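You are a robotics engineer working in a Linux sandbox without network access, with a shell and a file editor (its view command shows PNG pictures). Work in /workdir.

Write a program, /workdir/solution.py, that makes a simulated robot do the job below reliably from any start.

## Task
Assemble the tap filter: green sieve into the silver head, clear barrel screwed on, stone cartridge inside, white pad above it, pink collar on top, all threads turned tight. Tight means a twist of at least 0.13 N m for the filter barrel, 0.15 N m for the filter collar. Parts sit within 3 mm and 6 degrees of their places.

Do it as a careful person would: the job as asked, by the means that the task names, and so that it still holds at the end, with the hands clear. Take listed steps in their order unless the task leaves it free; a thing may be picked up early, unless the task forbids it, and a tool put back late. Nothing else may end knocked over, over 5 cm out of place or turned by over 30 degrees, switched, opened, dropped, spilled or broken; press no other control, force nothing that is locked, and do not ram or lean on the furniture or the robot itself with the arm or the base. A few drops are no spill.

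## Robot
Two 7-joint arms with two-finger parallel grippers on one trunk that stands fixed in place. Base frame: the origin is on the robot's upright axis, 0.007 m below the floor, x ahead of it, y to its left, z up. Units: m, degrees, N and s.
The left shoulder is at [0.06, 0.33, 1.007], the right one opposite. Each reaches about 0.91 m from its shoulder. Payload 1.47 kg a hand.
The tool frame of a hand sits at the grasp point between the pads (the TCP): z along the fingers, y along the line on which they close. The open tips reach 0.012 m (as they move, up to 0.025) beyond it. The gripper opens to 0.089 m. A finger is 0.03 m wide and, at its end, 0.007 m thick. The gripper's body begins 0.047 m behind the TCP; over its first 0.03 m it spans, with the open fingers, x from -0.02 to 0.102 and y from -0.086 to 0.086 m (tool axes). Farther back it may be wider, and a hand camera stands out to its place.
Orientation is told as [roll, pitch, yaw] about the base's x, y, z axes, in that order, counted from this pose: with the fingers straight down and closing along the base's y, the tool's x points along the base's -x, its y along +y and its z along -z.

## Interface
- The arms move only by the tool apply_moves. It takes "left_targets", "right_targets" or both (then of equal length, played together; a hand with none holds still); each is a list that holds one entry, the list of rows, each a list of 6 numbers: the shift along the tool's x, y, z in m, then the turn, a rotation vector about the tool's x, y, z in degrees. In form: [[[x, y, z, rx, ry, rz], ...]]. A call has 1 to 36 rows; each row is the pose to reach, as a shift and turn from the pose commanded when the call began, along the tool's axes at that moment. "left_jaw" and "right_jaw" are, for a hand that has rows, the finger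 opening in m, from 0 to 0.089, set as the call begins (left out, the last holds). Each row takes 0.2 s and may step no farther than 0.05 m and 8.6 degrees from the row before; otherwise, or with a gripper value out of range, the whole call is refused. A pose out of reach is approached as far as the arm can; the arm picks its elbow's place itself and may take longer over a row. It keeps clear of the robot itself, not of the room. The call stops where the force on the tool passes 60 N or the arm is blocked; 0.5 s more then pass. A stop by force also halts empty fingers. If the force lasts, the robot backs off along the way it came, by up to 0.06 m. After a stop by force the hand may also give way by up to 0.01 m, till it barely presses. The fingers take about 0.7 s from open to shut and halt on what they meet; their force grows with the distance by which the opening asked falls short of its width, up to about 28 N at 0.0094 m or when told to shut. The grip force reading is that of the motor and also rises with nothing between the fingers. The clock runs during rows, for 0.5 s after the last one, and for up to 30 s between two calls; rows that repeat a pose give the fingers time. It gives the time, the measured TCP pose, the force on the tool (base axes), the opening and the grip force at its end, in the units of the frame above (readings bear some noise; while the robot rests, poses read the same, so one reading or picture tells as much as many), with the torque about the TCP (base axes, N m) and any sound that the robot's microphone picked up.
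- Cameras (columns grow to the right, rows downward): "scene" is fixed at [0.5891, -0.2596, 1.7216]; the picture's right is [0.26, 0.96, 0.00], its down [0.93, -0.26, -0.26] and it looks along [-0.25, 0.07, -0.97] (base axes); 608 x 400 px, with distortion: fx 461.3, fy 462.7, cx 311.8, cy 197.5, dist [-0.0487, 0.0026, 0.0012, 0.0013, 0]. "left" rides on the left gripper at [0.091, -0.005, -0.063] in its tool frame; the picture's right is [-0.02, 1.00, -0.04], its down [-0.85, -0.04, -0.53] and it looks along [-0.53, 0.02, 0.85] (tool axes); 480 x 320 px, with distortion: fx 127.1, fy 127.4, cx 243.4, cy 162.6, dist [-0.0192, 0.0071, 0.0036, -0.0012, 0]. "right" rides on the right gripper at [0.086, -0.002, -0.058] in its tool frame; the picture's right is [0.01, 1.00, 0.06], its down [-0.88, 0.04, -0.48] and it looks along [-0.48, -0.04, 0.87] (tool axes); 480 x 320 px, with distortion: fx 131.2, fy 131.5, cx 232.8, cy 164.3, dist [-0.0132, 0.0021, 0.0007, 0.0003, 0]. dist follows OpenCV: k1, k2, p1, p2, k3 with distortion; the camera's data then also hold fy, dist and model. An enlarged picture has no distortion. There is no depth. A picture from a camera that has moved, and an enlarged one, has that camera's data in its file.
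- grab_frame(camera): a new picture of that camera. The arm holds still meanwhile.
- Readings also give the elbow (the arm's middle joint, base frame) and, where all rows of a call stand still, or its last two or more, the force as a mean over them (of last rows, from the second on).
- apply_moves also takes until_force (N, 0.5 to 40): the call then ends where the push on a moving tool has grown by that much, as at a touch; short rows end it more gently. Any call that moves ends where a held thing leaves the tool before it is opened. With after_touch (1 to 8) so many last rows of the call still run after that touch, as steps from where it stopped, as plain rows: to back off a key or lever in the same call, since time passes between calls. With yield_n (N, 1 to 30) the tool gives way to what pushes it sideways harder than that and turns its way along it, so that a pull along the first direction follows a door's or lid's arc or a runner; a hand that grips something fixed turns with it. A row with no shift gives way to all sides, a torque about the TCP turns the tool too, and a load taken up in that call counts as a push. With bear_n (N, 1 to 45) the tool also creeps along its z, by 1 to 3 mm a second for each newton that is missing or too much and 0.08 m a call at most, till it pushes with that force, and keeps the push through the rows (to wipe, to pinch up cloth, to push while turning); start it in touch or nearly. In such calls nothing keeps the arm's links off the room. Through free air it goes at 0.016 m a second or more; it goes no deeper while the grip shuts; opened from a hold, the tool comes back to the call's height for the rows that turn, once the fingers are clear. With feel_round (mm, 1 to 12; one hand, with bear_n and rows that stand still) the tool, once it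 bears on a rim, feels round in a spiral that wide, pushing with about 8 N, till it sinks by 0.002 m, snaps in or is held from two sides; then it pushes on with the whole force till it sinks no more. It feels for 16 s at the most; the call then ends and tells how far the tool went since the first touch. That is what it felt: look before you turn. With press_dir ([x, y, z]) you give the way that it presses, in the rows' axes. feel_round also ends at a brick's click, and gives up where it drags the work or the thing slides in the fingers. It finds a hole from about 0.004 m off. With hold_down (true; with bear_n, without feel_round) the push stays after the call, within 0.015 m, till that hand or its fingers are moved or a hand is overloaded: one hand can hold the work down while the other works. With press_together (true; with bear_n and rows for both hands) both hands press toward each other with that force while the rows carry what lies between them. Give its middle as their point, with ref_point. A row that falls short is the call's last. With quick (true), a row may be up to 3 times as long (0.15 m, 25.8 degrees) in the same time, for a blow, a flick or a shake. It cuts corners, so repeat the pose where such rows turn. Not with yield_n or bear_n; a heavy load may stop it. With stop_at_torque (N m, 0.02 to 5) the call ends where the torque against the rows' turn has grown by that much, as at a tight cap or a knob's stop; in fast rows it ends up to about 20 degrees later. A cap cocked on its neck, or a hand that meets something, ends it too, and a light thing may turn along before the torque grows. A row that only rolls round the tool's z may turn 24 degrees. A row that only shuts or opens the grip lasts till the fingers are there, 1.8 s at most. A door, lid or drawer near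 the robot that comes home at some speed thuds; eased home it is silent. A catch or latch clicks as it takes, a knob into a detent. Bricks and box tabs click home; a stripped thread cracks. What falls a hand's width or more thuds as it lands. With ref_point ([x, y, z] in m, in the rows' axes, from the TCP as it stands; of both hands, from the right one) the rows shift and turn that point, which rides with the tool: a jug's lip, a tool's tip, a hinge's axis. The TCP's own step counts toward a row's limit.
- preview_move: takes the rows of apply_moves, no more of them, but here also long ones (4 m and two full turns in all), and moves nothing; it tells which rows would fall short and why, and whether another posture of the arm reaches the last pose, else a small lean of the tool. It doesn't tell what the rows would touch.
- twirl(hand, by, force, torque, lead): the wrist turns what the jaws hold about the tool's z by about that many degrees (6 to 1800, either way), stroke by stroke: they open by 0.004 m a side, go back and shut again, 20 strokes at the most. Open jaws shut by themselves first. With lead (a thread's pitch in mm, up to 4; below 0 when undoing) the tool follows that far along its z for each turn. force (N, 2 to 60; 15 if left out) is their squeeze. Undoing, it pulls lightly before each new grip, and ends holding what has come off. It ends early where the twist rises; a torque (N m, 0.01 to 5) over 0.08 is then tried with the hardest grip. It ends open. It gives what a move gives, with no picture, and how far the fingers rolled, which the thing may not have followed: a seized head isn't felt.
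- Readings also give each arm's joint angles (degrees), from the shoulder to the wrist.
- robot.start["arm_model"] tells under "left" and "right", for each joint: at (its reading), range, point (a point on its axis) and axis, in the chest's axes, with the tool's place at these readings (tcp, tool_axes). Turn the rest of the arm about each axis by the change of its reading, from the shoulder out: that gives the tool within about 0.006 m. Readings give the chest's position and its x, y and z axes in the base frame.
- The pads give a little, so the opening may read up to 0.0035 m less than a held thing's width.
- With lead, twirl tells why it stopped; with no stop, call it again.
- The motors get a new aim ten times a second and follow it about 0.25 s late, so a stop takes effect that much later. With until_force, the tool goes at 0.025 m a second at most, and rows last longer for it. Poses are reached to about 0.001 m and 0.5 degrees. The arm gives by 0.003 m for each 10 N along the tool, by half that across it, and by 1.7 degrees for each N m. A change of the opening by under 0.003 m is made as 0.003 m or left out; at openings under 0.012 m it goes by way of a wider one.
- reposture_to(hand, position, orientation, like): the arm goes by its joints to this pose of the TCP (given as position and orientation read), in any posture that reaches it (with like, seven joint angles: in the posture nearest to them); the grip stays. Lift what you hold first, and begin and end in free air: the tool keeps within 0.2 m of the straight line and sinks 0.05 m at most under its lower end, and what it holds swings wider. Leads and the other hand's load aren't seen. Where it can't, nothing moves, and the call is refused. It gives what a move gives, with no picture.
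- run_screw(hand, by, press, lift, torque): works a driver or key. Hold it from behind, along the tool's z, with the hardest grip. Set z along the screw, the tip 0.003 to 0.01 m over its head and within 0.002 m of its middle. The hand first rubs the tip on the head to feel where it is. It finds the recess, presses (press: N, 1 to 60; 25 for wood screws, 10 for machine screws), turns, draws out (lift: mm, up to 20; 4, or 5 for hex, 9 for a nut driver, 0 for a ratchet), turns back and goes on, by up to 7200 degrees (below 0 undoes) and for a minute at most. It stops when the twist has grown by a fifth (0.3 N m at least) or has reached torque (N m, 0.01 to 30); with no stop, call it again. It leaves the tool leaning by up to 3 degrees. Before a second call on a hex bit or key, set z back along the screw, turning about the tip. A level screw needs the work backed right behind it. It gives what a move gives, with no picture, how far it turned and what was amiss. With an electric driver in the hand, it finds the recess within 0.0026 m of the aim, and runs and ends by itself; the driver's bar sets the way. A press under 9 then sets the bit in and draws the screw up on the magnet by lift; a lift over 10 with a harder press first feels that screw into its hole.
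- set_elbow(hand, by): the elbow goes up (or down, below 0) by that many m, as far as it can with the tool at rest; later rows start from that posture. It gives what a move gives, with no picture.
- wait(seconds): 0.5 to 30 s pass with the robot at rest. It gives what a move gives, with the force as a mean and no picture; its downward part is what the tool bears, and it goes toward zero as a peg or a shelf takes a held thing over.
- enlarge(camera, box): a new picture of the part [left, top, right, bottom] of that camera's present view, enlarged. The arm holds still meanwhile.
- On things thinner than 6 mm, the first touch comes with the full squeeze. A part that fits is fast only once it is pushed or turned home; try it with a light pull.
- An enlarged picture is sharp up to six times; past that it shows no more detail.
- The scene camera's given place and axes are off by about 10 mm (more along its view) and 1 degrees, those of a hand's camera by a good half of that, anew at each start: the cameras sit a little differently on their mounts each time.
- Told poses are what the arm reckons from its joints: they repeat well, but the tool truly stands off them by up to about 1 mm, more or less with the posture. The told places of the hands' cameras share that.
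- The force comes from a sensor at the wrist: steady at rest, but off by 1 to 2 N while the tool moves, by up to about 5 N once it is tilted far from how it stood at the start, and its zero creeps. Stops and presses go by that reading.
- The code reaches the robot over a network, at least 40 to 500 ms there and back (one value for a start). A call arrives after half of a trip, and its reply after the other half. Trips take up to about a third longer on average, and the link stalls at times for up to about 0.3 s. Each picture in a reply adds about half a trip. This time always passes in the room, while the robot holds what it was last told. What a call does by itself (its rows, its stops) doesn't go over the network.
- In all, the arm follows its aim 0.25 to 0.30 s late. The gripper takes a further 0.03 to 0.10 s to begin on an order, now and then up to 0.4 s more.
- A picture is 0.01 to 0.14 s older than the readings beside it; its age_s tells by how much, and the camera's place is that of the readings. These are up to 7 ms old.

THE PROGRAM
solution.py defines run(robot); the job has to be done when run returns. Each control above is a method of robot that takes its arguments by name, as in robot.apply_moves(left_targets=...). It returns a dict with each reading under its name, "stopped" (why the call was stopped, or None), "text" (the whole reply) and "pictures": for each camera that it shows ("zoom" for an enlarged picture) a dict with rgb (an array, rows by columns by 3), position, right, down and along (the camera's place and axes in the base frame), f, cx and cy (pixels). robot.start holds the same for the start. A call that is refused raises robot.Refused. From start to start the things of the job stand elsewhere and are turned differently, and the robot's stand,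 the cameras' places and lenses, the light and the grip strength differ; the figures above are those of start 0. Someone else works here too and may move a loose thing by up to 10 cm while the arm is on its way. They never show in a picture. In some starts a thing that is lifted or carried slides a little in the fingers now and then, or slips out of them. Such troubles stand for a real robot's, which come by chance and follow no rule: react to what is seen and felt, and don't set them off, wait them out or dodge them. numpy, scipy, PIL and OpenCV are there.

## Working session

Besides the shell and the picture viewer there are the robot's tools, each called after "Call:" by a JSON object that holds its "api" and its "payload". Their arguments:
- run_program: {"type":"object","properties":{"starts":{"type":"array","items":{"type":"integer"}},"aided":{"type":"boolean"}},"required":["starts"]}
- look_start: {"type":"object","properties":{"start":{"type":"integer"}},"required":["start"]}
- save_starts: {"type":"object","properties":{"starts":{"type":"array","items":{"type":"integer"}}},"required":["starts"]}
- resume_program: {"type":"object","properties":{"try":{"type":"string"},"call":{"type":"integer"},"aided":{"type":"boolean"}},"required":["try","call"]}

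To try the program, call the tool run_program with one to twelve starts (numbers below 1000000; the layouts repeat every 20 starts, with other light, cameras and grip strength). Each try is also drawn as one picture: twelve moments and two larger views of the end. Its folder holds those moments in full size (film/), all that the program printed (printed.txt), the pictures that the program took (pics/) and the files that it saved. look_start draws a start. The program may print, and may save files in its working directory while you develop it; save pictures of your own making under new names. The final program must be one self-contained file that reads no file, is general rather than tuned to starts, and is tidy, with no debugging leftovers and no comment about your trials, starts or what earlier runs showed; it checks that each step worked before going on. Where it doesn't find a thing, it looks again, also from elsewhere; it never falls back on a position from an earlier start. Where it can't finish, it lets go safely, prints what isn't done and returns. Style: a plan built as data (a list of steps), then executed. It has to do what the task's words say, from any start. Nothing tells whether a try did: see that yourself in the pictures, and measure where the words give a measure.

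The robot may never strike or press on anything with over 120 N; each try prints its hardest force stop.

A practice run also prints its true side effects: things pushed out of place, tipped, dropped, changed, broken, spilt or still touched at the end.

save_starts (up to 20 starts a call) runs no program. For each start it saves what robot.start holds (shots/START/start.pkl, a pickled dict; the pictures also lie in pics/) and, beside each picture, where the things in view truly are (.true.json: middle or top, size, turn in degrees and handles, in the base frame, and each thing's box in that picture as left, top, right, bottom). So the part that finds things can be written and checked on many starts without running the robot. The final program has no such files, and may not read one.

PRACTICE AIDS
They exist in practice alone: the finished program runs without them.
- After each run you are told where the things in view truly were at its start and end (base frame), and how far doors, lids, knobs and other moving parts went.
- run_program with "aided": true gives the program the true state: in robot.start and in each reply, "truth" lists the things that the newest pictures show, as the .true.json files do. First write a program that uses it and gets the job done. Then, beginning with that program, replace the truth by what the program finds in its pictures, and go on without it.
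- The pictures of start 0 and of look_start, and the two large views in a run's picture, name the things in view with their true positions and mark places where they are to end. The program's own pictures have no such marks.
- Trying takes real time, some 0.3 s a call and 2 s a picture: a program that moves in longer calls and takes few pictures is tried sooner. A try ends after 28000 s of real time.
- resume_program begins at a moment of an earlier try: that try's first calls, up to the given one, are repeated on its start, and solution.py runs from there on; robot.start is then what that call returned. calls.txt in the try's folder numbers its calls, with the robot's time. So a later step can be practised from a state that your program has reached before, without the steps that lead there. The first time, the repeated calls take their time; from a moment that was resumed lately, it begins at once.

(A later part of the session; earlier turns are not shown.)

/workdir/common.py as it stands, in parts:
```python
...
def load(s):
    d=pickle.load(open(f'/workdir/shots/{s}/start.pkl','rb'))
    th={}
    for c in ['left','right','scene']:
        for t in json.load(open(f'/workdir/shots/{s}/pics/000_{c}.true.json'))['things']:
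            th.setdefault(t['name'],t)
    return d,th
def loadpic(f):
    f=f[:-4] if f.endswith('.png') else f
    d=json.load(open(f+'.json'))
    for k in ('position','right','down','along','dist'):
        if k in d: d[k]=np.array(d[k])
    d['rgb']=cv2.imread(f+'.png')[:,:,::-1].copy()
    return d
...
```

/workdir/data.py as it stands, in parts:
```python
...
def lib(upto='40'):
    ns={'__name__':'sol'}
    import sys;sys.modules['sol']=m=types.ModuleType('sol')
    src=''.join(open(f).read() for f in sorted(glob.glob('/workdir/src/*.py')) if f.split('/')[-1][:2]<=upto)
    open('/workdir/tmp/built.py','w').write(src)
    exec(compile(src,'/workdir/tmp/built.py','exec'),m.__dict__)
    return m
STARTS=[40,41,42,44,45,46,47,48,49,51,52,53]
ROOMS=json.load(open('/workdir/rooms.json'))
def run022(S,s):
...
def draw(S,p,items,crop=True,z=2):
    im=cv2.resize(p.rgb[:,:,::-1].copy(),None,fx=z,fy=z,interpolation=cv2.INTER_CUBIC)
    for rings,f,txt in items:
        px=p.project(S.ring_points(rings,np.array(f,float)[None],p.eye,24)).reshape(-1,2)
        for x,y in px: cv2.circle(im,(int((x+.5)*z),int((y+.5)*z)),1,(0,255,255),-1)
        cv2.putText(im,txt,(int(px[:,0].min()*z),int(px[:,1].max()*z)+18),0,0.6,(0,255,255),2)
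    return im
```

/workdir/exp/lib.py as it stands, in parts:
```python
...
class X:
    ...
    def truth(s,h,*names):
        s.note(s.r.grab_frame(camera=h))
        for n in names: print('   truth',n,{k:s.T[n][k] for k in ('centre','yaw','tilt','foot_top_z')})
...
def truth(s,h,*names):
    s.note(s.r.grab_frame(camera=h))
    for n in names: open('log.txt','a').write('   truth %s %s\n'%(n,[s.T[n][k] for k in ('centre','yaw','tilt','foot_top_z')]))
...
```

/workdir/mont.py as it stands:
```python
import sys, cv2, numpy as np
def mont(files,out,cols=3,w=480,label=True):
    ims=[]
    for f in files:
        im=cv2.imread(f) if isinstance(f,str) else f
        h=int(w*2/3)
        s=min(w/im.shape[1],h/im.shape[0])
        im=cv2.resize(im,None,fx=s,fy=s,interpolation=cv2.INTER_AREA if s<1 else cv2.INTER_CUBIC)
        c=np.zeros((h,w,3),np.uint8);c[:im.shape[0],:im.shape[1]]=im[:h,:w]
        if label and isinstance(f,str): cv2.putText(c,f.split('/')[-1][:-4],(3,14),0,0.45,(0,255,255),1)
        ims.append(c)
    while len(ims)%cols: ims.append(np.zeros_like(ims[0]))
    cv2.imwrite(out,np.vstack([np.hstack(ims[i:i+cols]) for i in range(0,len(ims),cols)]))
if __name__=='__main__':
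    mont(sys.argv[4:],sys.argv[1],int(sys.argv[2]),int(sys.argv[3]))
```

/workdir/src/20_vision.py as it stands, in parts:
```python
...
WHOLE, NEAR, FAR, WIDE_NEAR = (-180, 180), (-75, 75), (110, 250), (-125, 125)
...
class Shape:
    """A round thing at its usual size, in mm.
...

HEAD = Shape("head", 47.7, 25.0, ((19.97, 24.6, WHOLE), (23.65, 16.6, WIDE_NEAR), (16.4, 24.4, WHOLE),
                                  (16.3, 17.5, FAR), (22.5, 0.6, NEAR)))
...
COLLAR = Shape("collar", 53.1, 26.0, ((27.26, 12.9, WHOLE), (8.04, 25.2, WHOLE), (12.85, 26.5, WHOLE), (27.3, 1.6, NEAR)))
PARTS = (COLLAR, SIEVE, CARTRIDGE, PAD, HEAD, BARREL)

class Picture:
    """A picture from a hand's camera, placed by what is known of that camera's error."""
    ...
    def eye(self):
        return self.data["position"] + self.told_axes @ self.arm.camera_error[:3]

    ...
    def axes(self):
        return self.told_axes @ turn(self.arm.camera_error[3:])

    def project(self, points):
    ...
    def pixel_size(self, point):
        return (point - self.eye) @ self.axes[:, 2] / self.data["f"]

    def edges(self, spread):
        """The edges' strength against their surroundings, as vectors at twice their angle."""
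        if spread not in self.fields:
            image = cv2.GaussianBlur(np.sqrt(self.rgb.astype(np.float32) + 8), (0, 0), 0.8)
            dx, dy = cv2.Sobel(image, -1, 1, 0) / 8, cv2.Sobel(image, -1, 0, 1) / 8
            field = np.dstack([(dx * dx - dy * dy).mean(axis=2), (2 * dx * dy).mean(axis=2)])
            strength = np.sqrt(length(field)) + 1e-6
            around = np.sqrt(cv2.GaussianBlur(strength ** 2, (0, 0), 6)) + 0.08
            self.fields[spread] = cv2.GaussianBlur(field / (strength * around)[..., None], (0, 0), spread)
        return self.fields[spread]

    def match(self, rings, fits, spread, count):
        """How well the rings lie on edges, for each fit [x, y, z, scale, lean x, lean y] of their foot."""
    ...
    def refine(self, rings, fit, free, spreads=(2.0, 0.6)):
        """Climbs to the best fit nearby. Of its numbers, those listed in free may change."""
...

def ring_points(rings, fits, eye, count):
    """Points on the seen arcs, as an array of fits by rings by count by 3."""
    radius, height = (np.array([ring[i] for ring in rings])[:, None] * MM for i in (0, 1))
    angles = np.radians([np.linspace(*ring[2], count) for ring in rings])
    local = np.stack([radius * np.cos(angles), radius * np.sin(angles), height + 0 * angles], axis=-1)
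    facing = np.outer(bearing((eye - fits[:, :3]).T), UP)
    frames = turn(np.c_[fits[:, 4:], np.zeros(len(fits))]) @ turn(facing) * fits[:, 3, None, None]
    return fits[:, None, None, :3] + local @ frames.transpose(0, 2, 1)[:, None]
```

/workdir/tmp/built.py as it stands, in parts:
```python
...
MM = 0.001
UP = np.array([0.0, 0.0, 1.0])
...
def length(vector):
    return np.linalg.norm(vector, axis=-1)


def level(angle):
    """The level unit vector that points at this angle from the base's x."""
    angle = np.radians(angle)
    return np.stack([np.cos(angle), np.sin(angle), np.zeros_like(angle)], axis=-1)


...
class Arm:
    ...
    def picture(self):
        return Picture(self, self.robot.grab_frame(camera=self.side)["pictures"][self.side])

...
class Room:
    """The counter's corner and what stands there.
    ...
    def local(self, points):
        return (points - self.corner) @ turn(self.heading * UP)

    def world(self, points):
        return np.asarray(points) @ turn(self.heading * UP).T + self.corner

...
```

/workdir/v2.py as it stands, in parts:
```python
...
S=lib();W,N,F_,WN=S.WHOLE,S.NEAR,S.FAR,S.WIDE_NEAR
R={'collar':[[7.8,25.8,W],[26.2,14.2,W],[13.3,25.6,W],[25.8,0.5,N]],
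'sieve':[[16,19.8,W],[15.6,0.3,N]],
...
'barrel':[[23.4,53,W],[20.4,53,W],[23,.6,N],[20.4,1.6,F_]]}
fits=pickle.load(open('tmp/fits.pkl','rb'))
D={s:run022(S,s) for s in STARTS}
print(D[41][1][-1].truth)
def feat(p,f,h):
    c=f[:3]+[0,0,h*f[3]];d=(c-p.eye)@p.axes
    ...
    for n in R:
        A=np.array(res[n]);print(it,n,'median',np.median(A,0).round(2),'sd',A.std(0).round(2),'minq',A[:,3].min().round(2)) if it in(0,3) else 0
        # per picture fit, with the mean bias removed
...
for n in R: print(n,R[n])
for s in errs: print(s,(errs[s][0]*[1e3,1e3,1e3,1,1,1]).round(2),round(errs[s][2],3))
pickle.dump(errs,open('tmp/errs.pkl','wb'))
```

View /workdir/tmp/m.png

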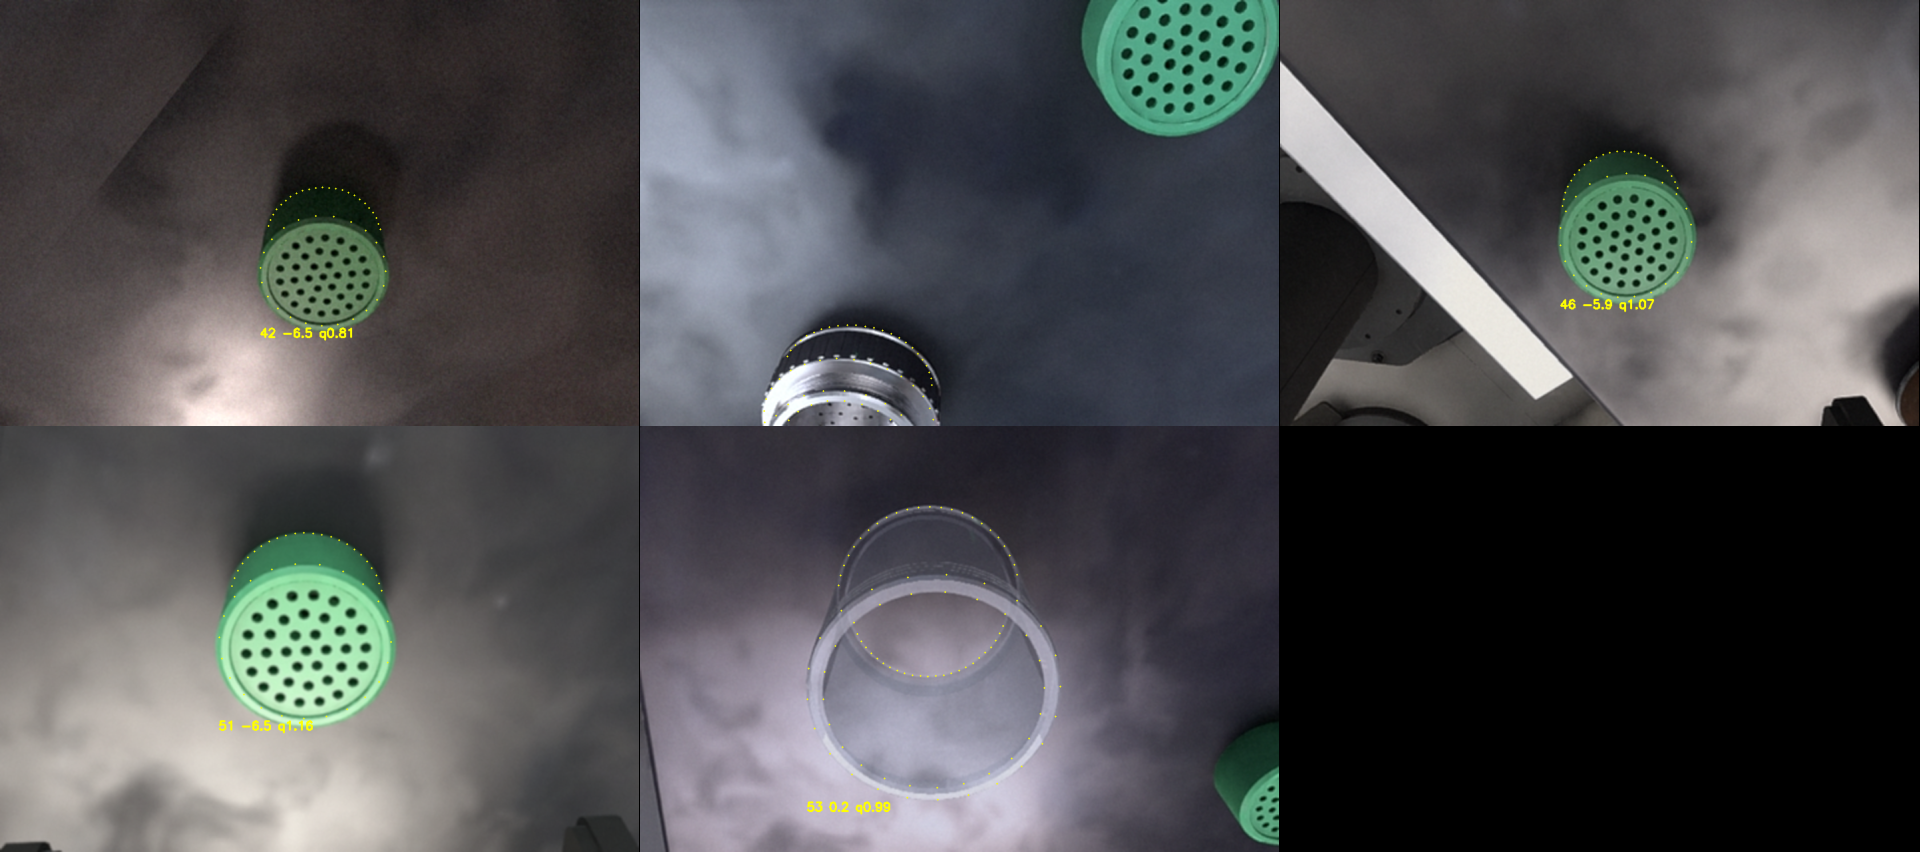

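```bash
cd /workdir && python3 - <<'EOF'
s=open('src/20_vision.py').read()
s=s.replace('''            image = cv2.GaussianBlur(np.sqrt(self.rgb.astype(np.float32) + 8), (0, 0), 0.8)
''','''            red, green, blue = cv2.split(cv2.GaussianBlur(self.rgb.astype(np.float32) + 8, (0, 0), 0.8))
            image = np.dstack([np.sqrt((red + green + blue) / 3), HUEW * (red - green) / (red + green + 30)])
''').replace(".mean(axis=2), (2 * dx * dy).mean(axis=2)",".sum(axis=2), (2 * dx * dy).sum(axis=2)")
open('src/20_vision.py','w').write(s)
EOF
cat > v4.py <<'EOF'
from data import *
import pickle
S=lib();SH={s.name:s for s in S.PARTS};errs=pickle.load(open('tmp/errs.pkl','rb'))
for S.HUEW in (0,10,20,30):
  res={n:[] for n in SH}
  for s in STARTS:
    arm,P,T=run022(S,s);arm.camera_error,z0,sc=errs[s]
    for p in P:
        if p.tag in SH:
            f0=np.r_[p.truth[p.tag][:2],z0,sc,0,0];f,q=p.refine(SH[p.tag].rings,f0,(0,1,2),(3,1.5,.6))
            res[p.tag].append([*((f-f0)[:3]@p.tool_axes*1e3),q])
  print(S.HUEW)
  for n,A in res.items(): A=np.array(A);print('  ',n,np.median(A,0).round(2),A.std(0).round(2),A[:,3].min().round(2))
EOF
python3 v4.py
```

```text
0
   collar [ 0.01  0.02 -0.05  1.35] [0.5  0.41 0.34 0.09] 1.19
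   sieve [-0.19  0.13  0.21  1.49] [1.08 0.62 2.7  0.28] 0.71
   cartridge [0.03 0.04 0.02 1.57] [0.5  0.48 0.27 0.09] 1.44
   pad [ 0.01  0.12 -0.13  1.73] [0.55 0.47 0.53 0.09] 1.52
   head [ 0.04 -0.15 -0.13  1.05] [0.89 0.56 0.93 0.13] 0.51
   barrel [ 0.02 -0.01 -0.09  1.31] [0.37 0.24 0.2  0.11] 0.98
10
   collar [ 0.1   0.01 -0.12  1.38] [0.48 0.4  0.36 0.09] 1.2
   sieve [ 0.19  0.09 -0.47  1.57] [0.82 0.6  1.52 0.19] 0.98
   cartridge [0.02 0.04 0.07 1.57] [0.5  0.48 0.27 0.09] 1.44
   pad [ 0.01  0.12 -0.13  1.73] [0.55 0.47 0.53 0.09] 1.52
   head [ 0.04 -0.15 -0.13  1.06] [0.89 0.56 0.93 0.13] 0.51
   barrel [ 0.02 -0.01 -0.09  1.31] [0.37 0.24 0.2  0.11] 0.99
20
   collar [ 0.24  0.02 -0.37  1.4 ] [0.48 0.41 0.36 0.09] 1.19
   sieve [ 0.48  0.12 -1.08  1.63] [0.55 0.59 0.43 0.1 ] 1.34
   cartridge [-0.02  0.05  0.24  1.57] [0.48 0.48 0.29 0.09] 1.44
   pad [ 0.01  0.12 -0.13  1.73] [0.56 0.47 0.54 0.09] 1.52
   head [ 0.04 -0.15 -0.08  1.06] [0.89 0.56 0.94 0.14] 0.51
   barrel [ 0.02 -0.01 -0.09  1.31] [0.37 0.24 0.2  0.11] 1.01
30
   collar [ 0.23  0.02 -0.44  1.41] [0.5  0.41 0.34 0.1 ] 1.17
   sieve [ 0.66  0.11 -1.58  1.65] [0.55 0.59 0.5  0.08] 1.47
   cartridge [-0.04  0.06  0.27  1.56] [0.49 0.47 0.27 0.09] 1.43
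   pad [ 0.01  0.12 -0.13  1.73] [0.56 0.47 0.55 0.08] 1.52
   head [ 0.04 -0.15 -0.08  1.06] [0.89 0.56 0.94 0.14] 0.51
   barrel [ 0.02 -0.01 -0.08  1.3 ] [0.37 0.24 0.2  0.1 ] 1.03
```

```bash
cd /workdir && sed -i 's/HUEW/25/' src/20_vision.py && python3 - <<'EOF'
s=open('v2.py').read()
a=s.index("R={'collar'");b=s.index("fits=pickle")
s=s[:a]+"R={x.name:[list(r) for r in x.rings] for x in S.PARTS}\n"+s[b:]
s=s.replace("print(D[41][1][-1].truth)\n","").replace("if it in(0,3)","if it in(3,)").replace("for s in errs: print","for s in []: print")
open('v2.py','w').write(s)
EOF
python3 v2.py
cat > v5.py <<'EOF'
from data import *
import pickle,time
S=lib();errs=pickle.load(open('tmp/errs.pkl','rb'));level=S.level
def colours(p,points):
    px=p.project(points).clip(-1e4,1e4).astype(np.float32)
    return cv2.remap(p.rgb.astype(np.float32),px,None,cv2.INTER_LINEAR,borderValue=[np.nan]*3)
def find_corner(picture,height):
    below=np.r_[picture.eye[:2],height]
    depths,offsets=np.arange(-0.45,0.75,0.005),np.arange(-0.65,0.75,0.005)
    def shade(heading):
        points=below+depths[:,None,None]*level(heading)+offsets[:,None]*level(heading+90)
        return np.log(colours(picture,points).mean(axis=2)+10)
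    def darkening(image):
        return np.nansum(np.clip(image[:-2]-image[2:],-0.25,0.25),axis=1)
    def innermost(profile):
        last=np.flatnonzero(profile>0.6*profile.max())[-1]
        return last
    sc=[darkening(shade(h))[depths[1:-1]<.25].max() for h in np.arange(-30,50.)]
    heading=np.arange(-30,50.)[np.argmax(sc)]
    im=shade(heading);pu=darkening(im)[depths[1:-1]<.25];i=innermost(pu)
    pv=darkening(im[i:i+90].T)[offsets[1:-1]<-0.05];j=innermost(pv)
    def second(pr,k): 
        return pr[k+4:].max()/pr.max() if k+4<len(pr) else 0, pr[k-3:k+1].max()/pr.max()
    return below+depths[i]*level(heading)+offsets[j]*level(heading+90),heading,pu.max(),pv.max(),*second(pu,i),*second(pv,j),depths[i],offsets[j]
for s in STARTS:
    arm,P,T=run022(S,s);th,u0,v0=ROOMS[str(s%20)][:3];th=np.degrees(th);z0=errs[s][1]
    room=S.Room(u0*level(th)+v0*level(th+90)+z0*S.UP,th)
    t=time.time();c,h,*o=find_corner(P[0],.75);t=time.time()-t
    line='%d raw %s %+.1f  %s |'%(s,(room.local(c)[:2]*1e3).round(),h-th,np.round(o,2))
    arm.camera_error=errs[s][0]
    for p in [p for p in P if p.tag in 'ABC'][:3]:
        c,h,*o=find_corner(p,z0);line+=' %s%+.1f'%((room.local(c)[:2]*1e3).round(),h-th)
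    print(line)
print(t)
EOF
python3 v5.py
```

```text
3 collar median [-0.09  0.04  0.06  1.43] sd [0.48 0.4  0.41 0.09] minq 1.21
3 sieve median [0.07 0.15 0.01 1.64] sd [0.52 0.59 0.45 0.09] minq 1.42
3 cartridge median [-0.05  0.03  0.06  1.58] sd [0.51 0.48 0.32 0.09] minq 1.43
3 pad median [0.01 0.12 0.01 1.73] sd [0.48 0.46 0.43 0.08] minq 1.52
3 head median [-0.08 -0.08  0.03  1.06] sd [0.54 0.56 0.74 0.13] minq 0.51
3 barrel median [-0.03 -0.01  0.01  1.3 ] sd [0.34 0.24 0.24 0.11] minq 1.02
collar [[27.23, 13.48, (-180, 180)], [7.97, 25.54, (-180, 180)], [12.8, 26.86, (-180, 180)], [27.44, 2.17, (-75, 75)]]
sieve [[15.84, 20.24, (-180, 180)], [15.73, 1.51, (-75, 75)]]
cartridge [[19.7, 33.14, (-180, 180)], [15.21, 34.26, (-180, 180)], [19.52, 2.64, (-75, 75)]]
pad [[19.52, 10.57, (-180, 180)], [19.39, 2.27, (-75, 75)]]
head [[19.95, 24.77, (-180, 180)], [23.62, 16.77, (-125, 125)], [16.36, 24.56, (-180, 180)], [16.27, 17.7, (110, 250)], [22.41, 0.76, (-75, 75)]]
barrel [[23.59, 53.73, (-180, 180)], [20.61, 53.52, (-180, 180)], [23.53, 1.66, (-75, 75)], [20.6, 2.11, (110, 250)]]
40 raw [-19.  -1.] -1.0  [40.3  17.11  0.2   1.    0.26  1.   -0.21 -0.4 ] | [-17.  -1.]-1.0 [-13.   2.]-1.0 [-18.   1.]-1.0
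41 raw [ -1. -18.] -0.5  [40.54 22.5   0.17  1.    0.13  1.    0.1  -0.23] | [-5. -9.]-0.5 [-8. -7.]-0.5 [-7. -8.]-0.5
42 raw [-13.   0.] -1.2  [46.79 22.31  0.21  1.    0.18  1.    0.1  -0.45] | [2. 3.]-0.2 [4. 3.]-0.2 [3. 3.]-0.2
44 raw [  1. -26.] +0.5  [ 5.30e+01  2.25e+01  1.30e-01  1.00e+00  1.30e-01  1.00e+00 -3.00e-02
 -4.50e-01] | [  4. -18.]+0.5 [  5. -15.]+0.5 [  6. -14.]+0.5
45 raw [-22.   0.] -0.5  [58.4  22.24  0.15  1.    0.16  1.    0.08 -0.42] | [-12.   7.]-0.5 [-5.  7.]-0.5 [-9.  7.]-0.5
46 raw [ 7. 13.] +0.8  [ 5.028e+01  2.250e+01  2.200e-01  1.000e+00  1.000e-01  1.000e+00
  4.000e-02 -3.000e-01] | [1. 0.]+0.8 [ 1. -2.]+0.8 [-6. -1.]-0.2
47 raw [ 9. 14.] +0.0  [33.89 20.77  0.26  1.    0.24  1.   -0.08 -0.34] | [4. 3.]+0.0 [-0.  7.]+0.0 [0. 6.]+0.0
48 raw [7. 1.] +0.5  [ 4.604e+01  2.250e+01  1.600e-01  1.000e+00  2.300e-01  1.000e+00
 -1.000e-02 -5.600e-01] | [6. 5.]+0.5 [1. 9.]-0.5 [2. 5.]-0.5
49 raw [12. -5.] +0.8  [42.71 22.5   0.19  1.    0.1   1.   -0.05 -0.4 ] | [ 0. 21.]+0.8 [ 9. 25.]+0.8 [18. 20.]+1.8
51 raw [ 6. 20.] +0.2  [50.13 16.66  0.24  1.    0.45  1.   -0.08 -0.51] | [ 8. -4.]+1.2 [4. 7.]+1.2 [ 5. -3.]+1.2
52 raw [-2. -5.] -0.8  [ 4.516e+01  1.525e+01  2.400e-01  1.000e+00  4.400e-01  1.000e+00
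 -2.000e-02 -5.700e-01] | [  0. -14.]-0.8 [  1. -14.]-0.8 [  8. -15.]+0.2
53 raw [-6.  2.] -0.5  [ 5.179e+01  2.221e+01  2.300e-01  1.000e+00  2.500e-01  1.000e+00
  4.000e-02 -3.400e-01] | [-8.  7.]-0.5 [6. 2.]+0.5 [6. 2.]+0.5
0.3086247444152832
```

```bash
cd /workdir && python3 - <<'EOF'
s=open('src/20_vision.py').read()
a=s.index('HEAD = Shape');b=s.index('PARTS = (')
s=s[:a]+'''HEAD = Shape("head", 47.7, 25.0, ((19.95, 24.8, WHOLE), (23.6, 16.8, WIDE_NEAR), (16.35, 24.6, WHOLE),
                                  (16.3, 17.7, FAR), (22.4, 0.8, NEAR)))
SIEVE = Shape("sieve", 31.65, 20.3, ((15.85, 20.2, WHOLE), (15.7, 1.5, NEAR)))
BARREL = Shape("barrel", 46.0, 53.9, ((23.6, 53.7, WHOLE), (20.6, 53.5, WHOLE), (23.5, 1.6, NEAR), (20.6, 2.1, FAR)))
CARTRIDGE = Shape("cartridge", 39.7, 33.3, ((19.7, 33.1, WHOLE), (15.2, 34.2, WHOLE), (19.5, 2.6, NEAR)))
PAD = Shape("pad", 39.5, 10.9, ((19.5, 10.6, WHOLE), (19.4, 2.3, NEAR)))
COLLAR = Shape("collar", 53.1, 26.0, ((27.2, 13.5, WHOLE), (8.0, 25.5, WHOLE), (12.8, 26.9, WHOLE), (27.4, 2.2, NEAR)))
TIMER = Shape("timer", 62, 55, ((30, 50, WHOLE), (30, 35, NEAR)))
JUG = Shape("jug", 120, 145, ((49, 2, WHOLE), (60, 145, WHOLE)))
'''+s[b:]
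s=s.replace('''    def edges(self, spread):''','''    def colours(self, points):
        """The colours at a grid of points; not a number where they are out of view."""
        pixels = self.project(points).clip(-1e4, 1e4).astype(np.float32)
        return cv2.remap(self.rgb.astype(np.float32), pixels, None, cv2.INTER_LINEAR, borderValue=[np.nan] * 3)

    def edges(self, spread):''')
open('src/20_vision.py','w').write(s)
EOF
cat > v6.py <<'EOF'
from data import *
import pickle,time
S=lib();errs=pickle.load(open('tmp/errs.pkl','rb'));ims=[]
for s in STARTS:
    arm,P,T=run022(S,s);arm.camera_error,z0,sc=errs[s]
    print(s,T['jug']['size'],T['jug'].get('yaw'),T['timer']['size'],np.round(np.array(T['timer']['foot_top_z'])-z0,3),T.get('scale',{}).get('size'))
    best=min([p for p in P if p.tag[0]=='t'],key=lambda p:np.abs(p.project(np.array(T['jug']['centre']))-[240,160]).max())
    ims.append(draw(S,best,[(S.TIMER.rings,np.r_[T['timer']['centre'][:2],z0,1,0,0],'')]))
mont(ims,'tmp/m.png',4,480)
print(T.keys())
EOF
python3 v6.py
```

```text
40 [0.173, 0.12, 0.145] -115.0 [0.062, 0.062, 0.034] [-0.     0.035] [0.17, 0.22, 0.018]
41 [0.173, 0.12, 0.145] -32.0 [0.062, 0.062, 0.034] [0.    0.034] [0.17, 0.22, 0.018]Traceback (most recent call last):
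  File "/workdir/v6.py", line 6, in <module>
    print(s,T['jug']['size'],T['jug'].get('yaw'),T['timer']['size'],np.round(np.array(T['timer']['foot_top_z'])-z0,3),T.get('scale',{}).get('size'))
            ~^^^^^^^
KeyError: 'jug'
```

View /workdir/tmp/m.png

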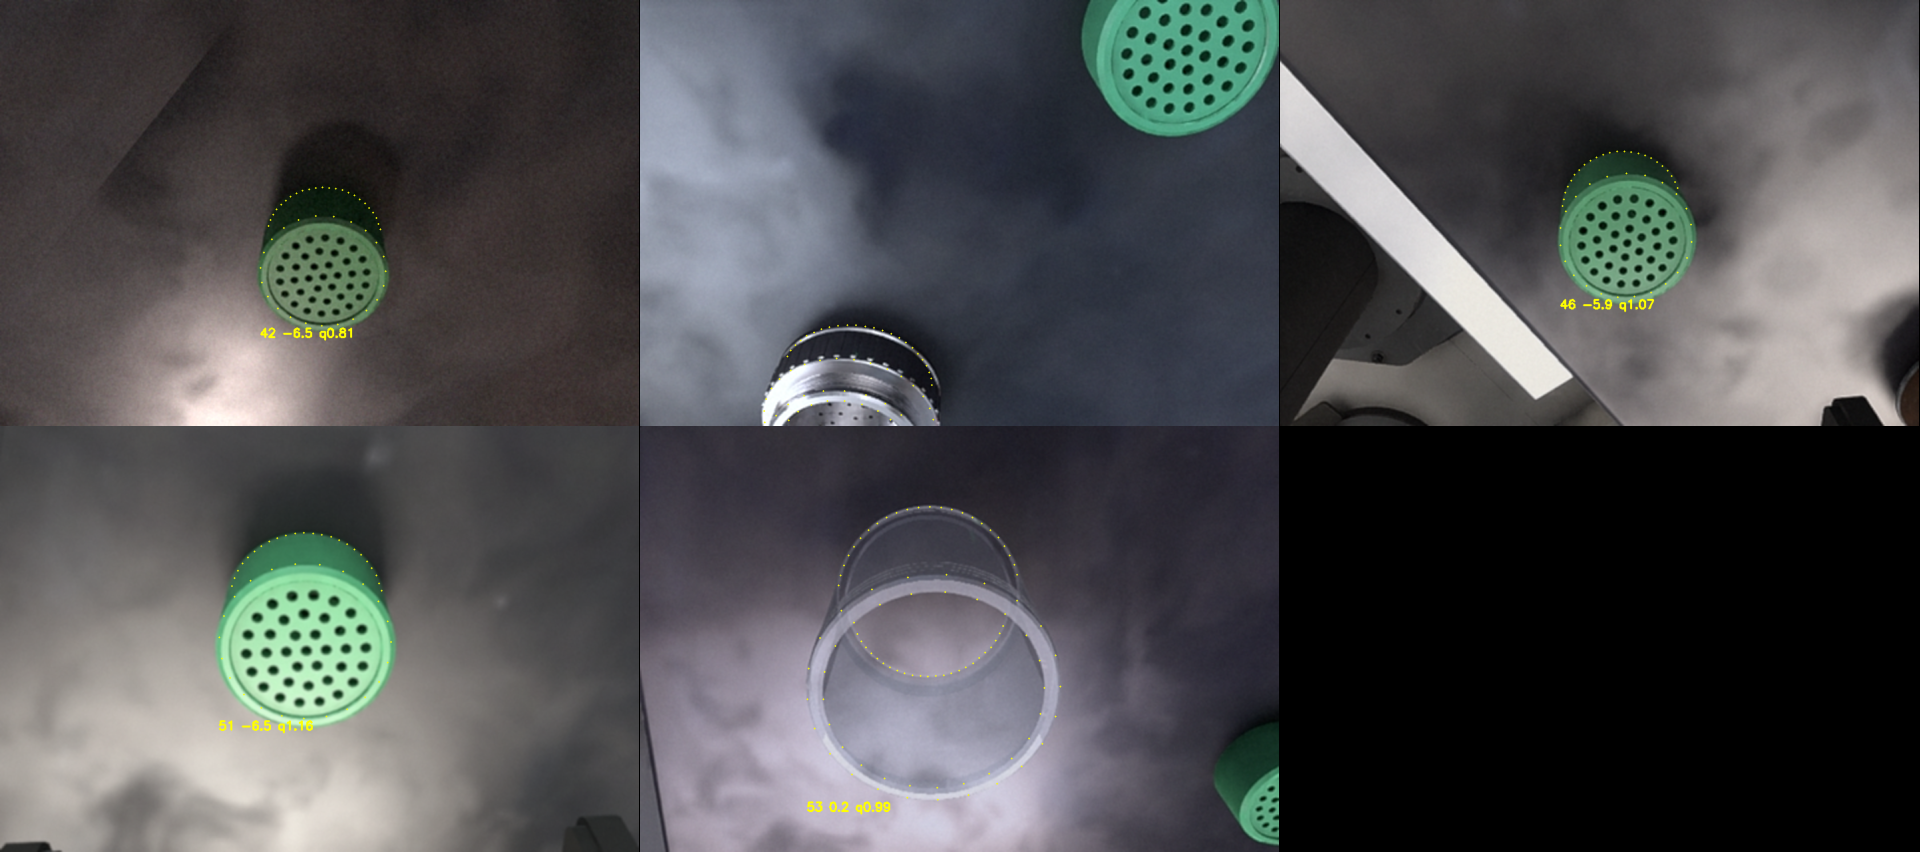

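```bash
cd /workdir && cat >> data.py <<'EOF'
def room_of(S,s,z0):
    th,u0,v0=ROOMS[str(s%20)][:3];th=np.degrees(th)
    return S.Room(u0*S.level(th)+v0*S.level(th+90)+z0*S.UP,th)
EOF
cat > v6.py <<'EOF'
from data import *
import pickle,time
S=lib();errs=pickle.load(open('tmp/errs.pkl','rb'));ims=[]
for s in STARTS:
    arm,P,T=run022(S,s);arm.camera_error,z0,sc=errs[s];room=room_of(S,s,z0)
    print(s,[k for k in T if k not in [x.name for x in S.PARTS]])
    best=min([p for p in P if p.tag[0]=='t'],key=lambda p:np.abs(p.project(room.world([.35,.3,.07]))-[240,160]).max())
    ims.append(draw(S,best,[(S.TIMER.rings,np.r_[T['timer']['centre'][:2],z0,1,0,0],'')] if 'timer' in T else []))
mont(ims,'tmp/m.png',4,480)
EOF
python3 v6.py
```

```text
40 ['dial', 'button', 'jug', 'timer', 'scale', 'lid']
41 ['dial', 'timer', 'button', 'jug', 'scale']
42 ['button']
44 ['button', 'scale', 'dial', 'timer', 'jug']
45 []
46 ['button', 'scale', 'drawer', 'jug', 'dial']
47 ['button', 'dial', 'scale', 'timer', 'jug']
48 ['button']
49 ['dial', 'button', 'timer', 'scale', 'jug']
51 ['button', 'dial', 'timer', 'scale', 'jug']
52 ['button', 'scale', 'dial', 'drawer', 'jug', 'timer']
53 ['button', 'jug', 'scale', 'dial']
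```

View /workdir/tmp/m.png

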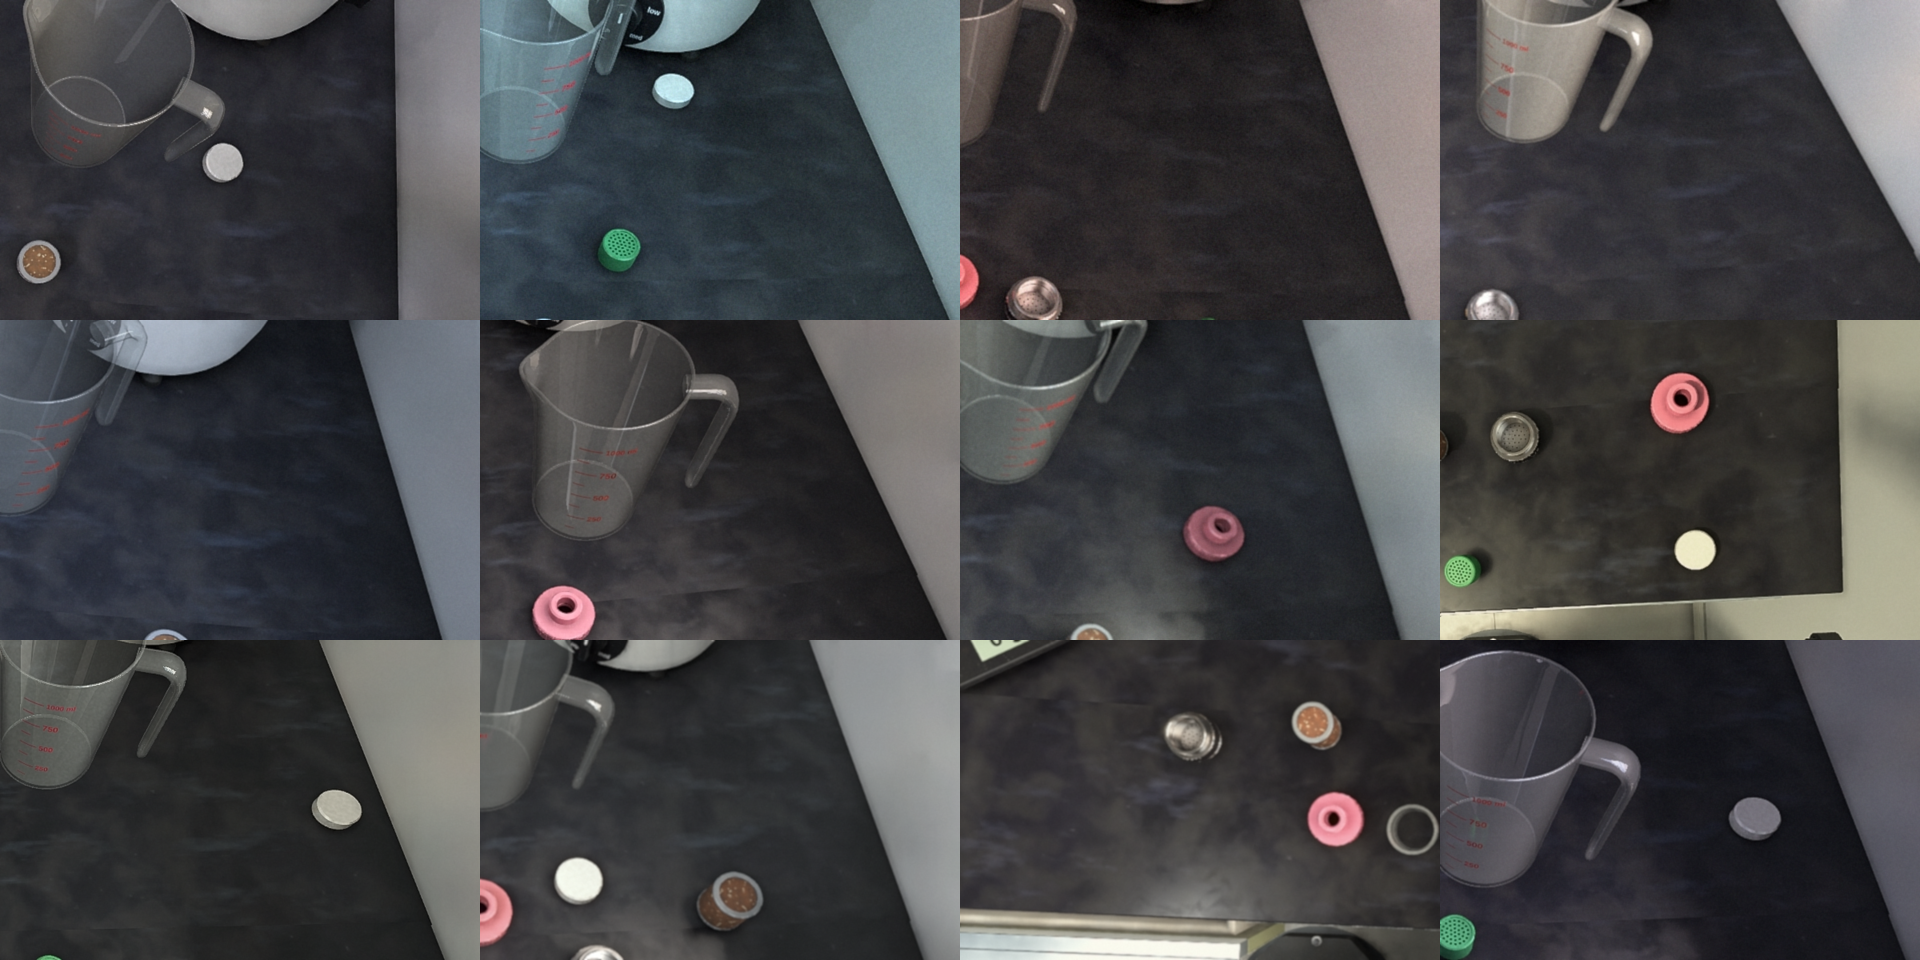

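```bash
cd /workdir && cat > v7.py <<'EOF'
from data import *
import pickle,time
from scipy.optimize import minimize
S=lib();errs=pickle.load(open('tmp/errs.pkl','rb'));W=S.WHOLE
# jug and timer rings from the truth
items={'jug':[],'timer':[]}
for s in STARTS:
    arm,P,T=run022(S,s);arm.camera_error,z0,sc=errs[s]
    for p in P:
        if p.tag[0]!='t': continue
        if 'jug' in T:
            c=np.array(T['jug']['centre'])-0.0145*S.level(T['jug']['yaw']);f=np.r_[c[:2],z0,1,0,0]
            if (np.abs(p.project(f[:3])-[240,160])<[200,130]).all(): items['jug'].append((p,f,T['jug']['yaw']))
        if 'dial' in T:
            f=np.r_[T['dial']['centre'][:2],z0,1,0,0]
            if (np.abs(p.project(f[:3]+[0,0,.04])-[240,160])<[200,120]).all(): items['timer'].append((p,f,0))
print(T['dial'],z0,{k:len(v) for k,v in items.items()})
from scipy.ndimage import maximum_filter
for n,R,H in(('jug',np.arange(38,66,.5),np.arange(-4,152,1.)),('timer',np.arange(24,34,.5),np.arange(-4,64,1.))):
  for arc in (W,S.NEAR):
    M=0
    for p,f,_ in items[n]:
        F=np.tile(f,(len(H),1));F[:,2]+=H*.001
        M=M+np.array([p.match(((r,0,arc),),F,0.8,48) for r in R]).T/len(items[n])
    pk=np.argwhere((M==maximum_filter(M,5))&(M>0.2));pk=sorted(pk,key=lambda k:-M[tuple(k)])[:5]
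    print(n,arc,' '.join('(%.1f,%.1f:%.2f)'%(R[b],H[a],M[a,b]) for a,b in pk))
ims=[]
for p,f,y in items['jug']:
    pts=f[:3]+np.arange(-.09,.13,.0005)[:,None]*S.level(y)+np.arange(.16,0,-.0005)[:,None,None]*S.UP
    ims.append(p.colours(pts))
im=np.nan_to_num(np.nanmedian(ims,0)*2).clip(0,255).astype(np.uint8)[:,:,::-1].copy();im[::20,::20]=(0,255,255);im[:,180]=255
cv2.imwrite('tmp/m.png',cv2.resize(im,None,fx=1.5,fy=1.5))
EOF
python3 v7.py 2>&1 | grep -v Warn
```

```text
{'name': 'dial', 'centre': [0.835, 0.073, 0.796], 'moves': 'turns', 'axis': [0.0, 0.0, -1.0], 'pivot': [0.835, 0.073, 0.787], 'now': 0.0, 'shut_open': [0.0, 355.0]} 0.7480833333333333 {'jug': 20, 'timer': 14}
jug (-180, 180) (48.0,-1.0:0.44) (60.0,144.0:0.30) (39.5,11.0:0.21)
jug (-75, 75) (47.5,-2.0:0.67) (55.0,138.0:0.55) (60.0,144.0:0.53) (52.5,112.0:0.31) (58.0,119.0:0.29)
timer (-180, 180) (31.5,48.0:0.82) (24.0,60.0:0.47)
timer (-75, 75) (32.5,49.0:0.84) (29.5,28.0:0.60) (31.5,37.0:0.52) (29.5,-4.0:0.31) (24.0,62.0:0.24)
```

View /workdir/tmp/m.png

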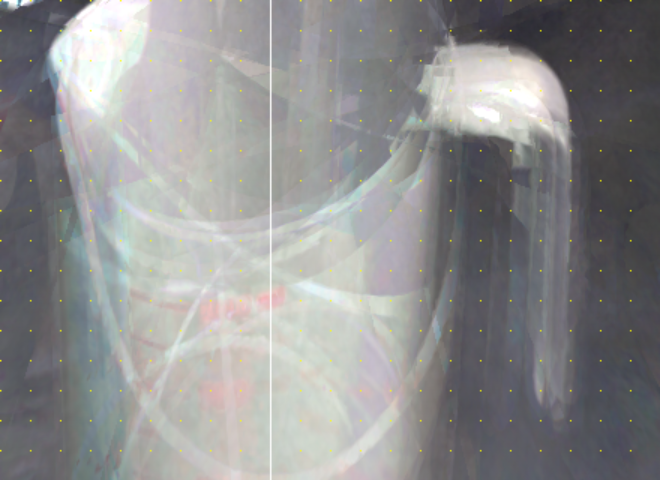

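```bash
cd /workdir && python3 - <<'EOF'
s=open('src/20_vision.py').read()
s=s.replace('((30, 50, WHOLE), (30, 35, NEAR))','((31.5, 48, WHOLE), (31.5, 37, NEAR))').replace('((49, 2, WHOLE), (60, 145, WHOLE))','((48, 0, WHOLE), (60, 144, WIDE_NEAR))')
s=s.replace('''

def ring_points(''','''
    def candidates(self, shape, height, scale, allowed, count):
        """The best fits of the shape standing at this height, among the allowed feet."""
        radius, top = (size * MM * scale for size in shape.rings[0][:2])
        rows, columns = np.mgrid[0:self.rgb.shape[0]:3, 0:self.rgb.shape[1]:3]
        rays = np.dstack([columns - self.data["cx"], rows - self.data["cy"], 0 * rows + self.data["f"]]) @ self.axes.T
        feet = (self.eye + rays * (height + top - self.eye[2]) / rays[..., 2:] - top * UP)[rays[..., 2] < 0]
        fits = np.c_[feet, np.tile([scale, 0, 0], (len(feet), 1))][allowed(feet)]
        found = []
        if len(fits):
            spread = float(np.clip(round(radius / self.pixel_size(np.median(fits[:, :3], axis=0)) / 15), 2, 5))
            scores = self.match(shape.rings, fits, spread, 14)
            while len(found) < count and scores.max() > 0:
                best = fits[scores.argmax()]
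                found.append(self.refine(shape.rings, best, (0, 1, 3), (spread, 1.2, 0.6)))
                scores[length(fits - best) < radius] = 0
        return found


def ring_points(''')
open('src/20_vision.py','w').write(s)
EOF
cat > v8.py <<'EOF'
from data import *
import pickle,time,sys
from multiprocessing import Pool
cv2.setNumThreads(1)
S=lib();errs=pickle.load(open('tmp/errs.pkl','rb'));W=S.WHOLE
FACE={'head':(12,25),'sieve':(13,20),'barrel':(22,54),'cartridge':(10,33),'pad':(14,11),'collar':(21,14),'timer':(20,52),'jug':(40,0)}
def feats(p,sh,f):
    face=np.nanmedian(p.colours(S.ring_points([(*FACE[sh.name],W)],f[None],p.eye,32)[0]),1)[0]+5
    ring=p.colours(S.ring_points([(*FACE[sh.name],W)],f[None],p.eye,32)[0])[0].mean(1)+5
    ar=np.nanmedian(p.colours(S.ring_points([(sh.width*.8,0,W)],f[None],p.eye,32)[0]),1)[0]+5
    ref=np.median(p.rgb.reshape(-1,3),0)+5
    c=np.log(face/ref)
    return c[0]-c[1],c[2]-c[1],np.log(face.mean()/ar.mean()),np.nanstd(np.log(ring))
def one(s):
    arm,P,T=run022(S,s);err,z0,sc=errs[s];room=room_of(S,s,z0);out=[]
    def allowed(f):
        l=room.local(f);return (l[:,0]>-0.02)&(l[:,0]<.55)&(l[:,1]>-.01)&(l[:,1]<.8)
    for p in P:
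        if p.tag[0]!='t': continue
        tr={k:np.r_[v[:2],z0] for k,v in p.truth.items()};tr={**{k:np.r_[v['centre'][:2],z0] for k,v in T.items()},**tr}
        if 'dial' in tr: tr['timer']=tr['dial']
        arm.camera_error=err;px={k:p.project(v) for k,v in tr.items()}
        vis={sh.name:(np.abs(p.project(S.ring_points(sh.rings,np.r_[tr[sh.name],sc,0,0][None],p.eye,20))-[240,160])<[240,160]).all(-1).mean() for sh in S.PARTS+(S.TIMER,S.JUG) if sh.name in tr}
        arm.camera_error=np.zeros(6)
        for sh in S.PARTS+(S.TIMER,S.JUG):
            got=False
            for f,q in p.candidates(sh,.75,.97 if sh in S.PARTS else 1,allowed,4):
                d={k:np.linalg.norm(p.project(f[:3])-v) for k,v in px.items() if k in vis};k=min(d,key=d.get)
                what=k if d[k]<(20 if k=='jug' else 8) else ('~'+k if d[k]<45 else '-')
                got|=what==sh.name
                out.append((s,p.file,sh.name,what,q,f[3],*feats(p,sh,f),vis.get(what,0),f))
            if not got and vis.get(sh.name,0)>.9: print('missed',s,p.file[-12:],sh.name)
    return out
if __name__=='__main__':
    t=time.time();out=sum(Pool(2).map(one,STARTS),[]);print(time.time()-t);pickle.dump(out,open('tmp/cands.pkl','wb'))
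EOF
OMP_NUM_THREADS=1 python3 -W ignore v8.py; cat > v9.py <<'EOF'
import pickle,numpy as np
out=pickle.load(open('tmp/cands.pkl','rb'));np.set_printoptions(suppress=True,precision=2,linewidth=200)
for n in ['collar','sieve','cartridge','pad','head','barrel','timer','jug']:
    A=np.array([o[4:10] for o in out if o[2]==n==o[3] and o[10]>.95]);print(n,len(A),'min',A.min(0),'max',A.max(0))
    lo,hi=A.min(0),A.max(0);m=[0,.04,.12,.12,.25,.1]
    B=sorted([o for o in out if o[2]==n!=o[3] and all(lo[i]-m[i]<o[4+i]<hi[i]+m[i] for i in range(1,6))],key=lambda o:-o[4])
    seen=set()
    for o in B:
        if o[3] not in seen and len(seen)<3: print('     ',o[0],o[3],np.array(o[4:10]));seen.add(o[3])
EOF
python3 v9.py
```

```text
missed 44 012_zoom.png collar
missed 44 012_zoom.png cartridge
missed 44 012_zoom.png pad
missed 44 017_zoom.png barrel
missed 44 017_zoom.png timer
missed 44 021_zoom.png collar
missed 44 022_zoom.png barrel
missed 44 026_zoom.png timer
missed 49 012_zoom.png sieve
missed 49 012_zoom.png head
missed 49 013_zoom.png collar
missed 49 013_zoom.png sieve
missed 49 013_zoom.png cartridge
missed 49 016_zoom.png pad
missed 49 017_zoom.png barrel
missed 49 017_zoom.png timer
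missed 49 021_zoom.png sieve
missed 49 021_zoom.png head
missed 49 022_zoom.png collar
missed 49 022_zoom.png sieve
missed 49 022_zoom.png cartridge
missed 49 022_zoom.png barrel
missed 49 025_zoom.png pad
missed 49 026_zoom.png barrel
missed 49 026_zoom.png timer
missed 46 012_zoom.png head
missed 46 025_zoom.png head
missed 53 018_zoom.png timer
30.901873111724854
collar 30 min [1.09 0.9  0.37 0.01 0.84 0.04] max [1.42 1.09 0.55 0.15 1.3  0.26]
      49 ~collar [1.5  1.04 0.35 0.09 1.2  0.07]
sieve 32 min [ 1.43  0.91 -0.72 -0.51  0.23  0.03] max [ 1.87  1.09 -0.28 -0.21  1.01  0.12]
      49 ~sieve [ 1.6   1.05 -0.5  -0.41  1.04  0.06]
cartridge 30 min [ 1.27  0.86  0.25 -0.4   0.15  0.06] max [ 1.52  1.07  0.34 -0.22  1.13  0.13]
      49 ~cartridge [ 1.54  1.03  0.27 -0.26  0.6   0.09]
pad 21 min [ 1.6   0.9  -0.09 -0.15  0.46  0.  ] max [ 2.09  1.08  0.05 -0.01  1.65  0.04]
      49 ~pad [ 1.8   1.03  0.04 -0.09  1.48  0.02]
      47 cartridge [ 1.74  0.95  0.12 -0.17  0.97  0.05]
      47 - [ 0.56  1.11 -0.03 -0.07  1.26  0.03]
head 32 min [ 0.69  0.89 -0.06 -0.1   0.45  0.15] max [ 1.01  1.1   0.08 -0.03  1.1   0.45]
      49 ~head [ 0.95  1.03  0.06 -0.07  0.98  0.27]
      47 ~barrel [ 0.79  0.99 -0.   -0.06  0.4   0.33]
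      45 barrel [ 0.36  0.98 -0.02 -0.02  0.42  0.24]
barrel 22 min [ 0.96  0.87 -0.05 -0.12  0.36  0.03] max [1.36 1.06 0.01 0.02 1.2  0.19]
      49 ~barrel [ 1.34  1.03 -0.01 -0.03  1.17  0.1 ]
      48 ~pad [ 0.96  0.84 -0.   -0.04  1.31  0.11]
      51 head [ 0.92  0.93  0.04 -0.05  0.69  0.26]
timer 9 min [ 1.06  0.98  1.03 -0.36  0.27  0.06] max [1.49 1.04 1.42 0.11 0.75 0.14]
      49 ~timer [ 1.4   1.02  1.12 -0.07  0.71  0.09]
      45 - [ 1.06  1.01  1.09 -0.44  0.52  0.12]
jug 2 min [ 0.8   0.96 -0.01 -0.09  0.38  0.08] max [ 0.86  0.96  0.02 -0.06  0.4   0.1 ]
      45 - [ 0.87  1.    0.   -0.06  0.43  0.1 ]
      49 ~jug [ 0.57  1.    0.01 -0.05  0.63  0.14]
```

```bash
cd /workdir && cat > v10.py <<'EOF'
from data import *
import pickle
S=lib();out=pickle.load(open('tmp/cands.pkl','rb'));SH={s.name:s for s in S.PARTS+(S.TIMER,S.JUG)};ims=[]
arm=types.SimpleNamespace(camera_error=np.zeros(6))
for s,k,n in ((46,'012','head'),(46,'025','head'),(53,'018','timer')):
    f=f'/workdir/runs/022_start{s}/pics/{k}_zoom.png';p=S.Picture(arm,loadpic(f))
    ims.append(draw(S,p,[(SH[n].rings,o[-1],'%s %.2f'%(o[3],o[4])) for o in out if o[1]==f and o[2]==n]))
mont(ims,'tmp/m.png',3,640)
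EOF
python3 v10.py
```

```text
(no output)
```

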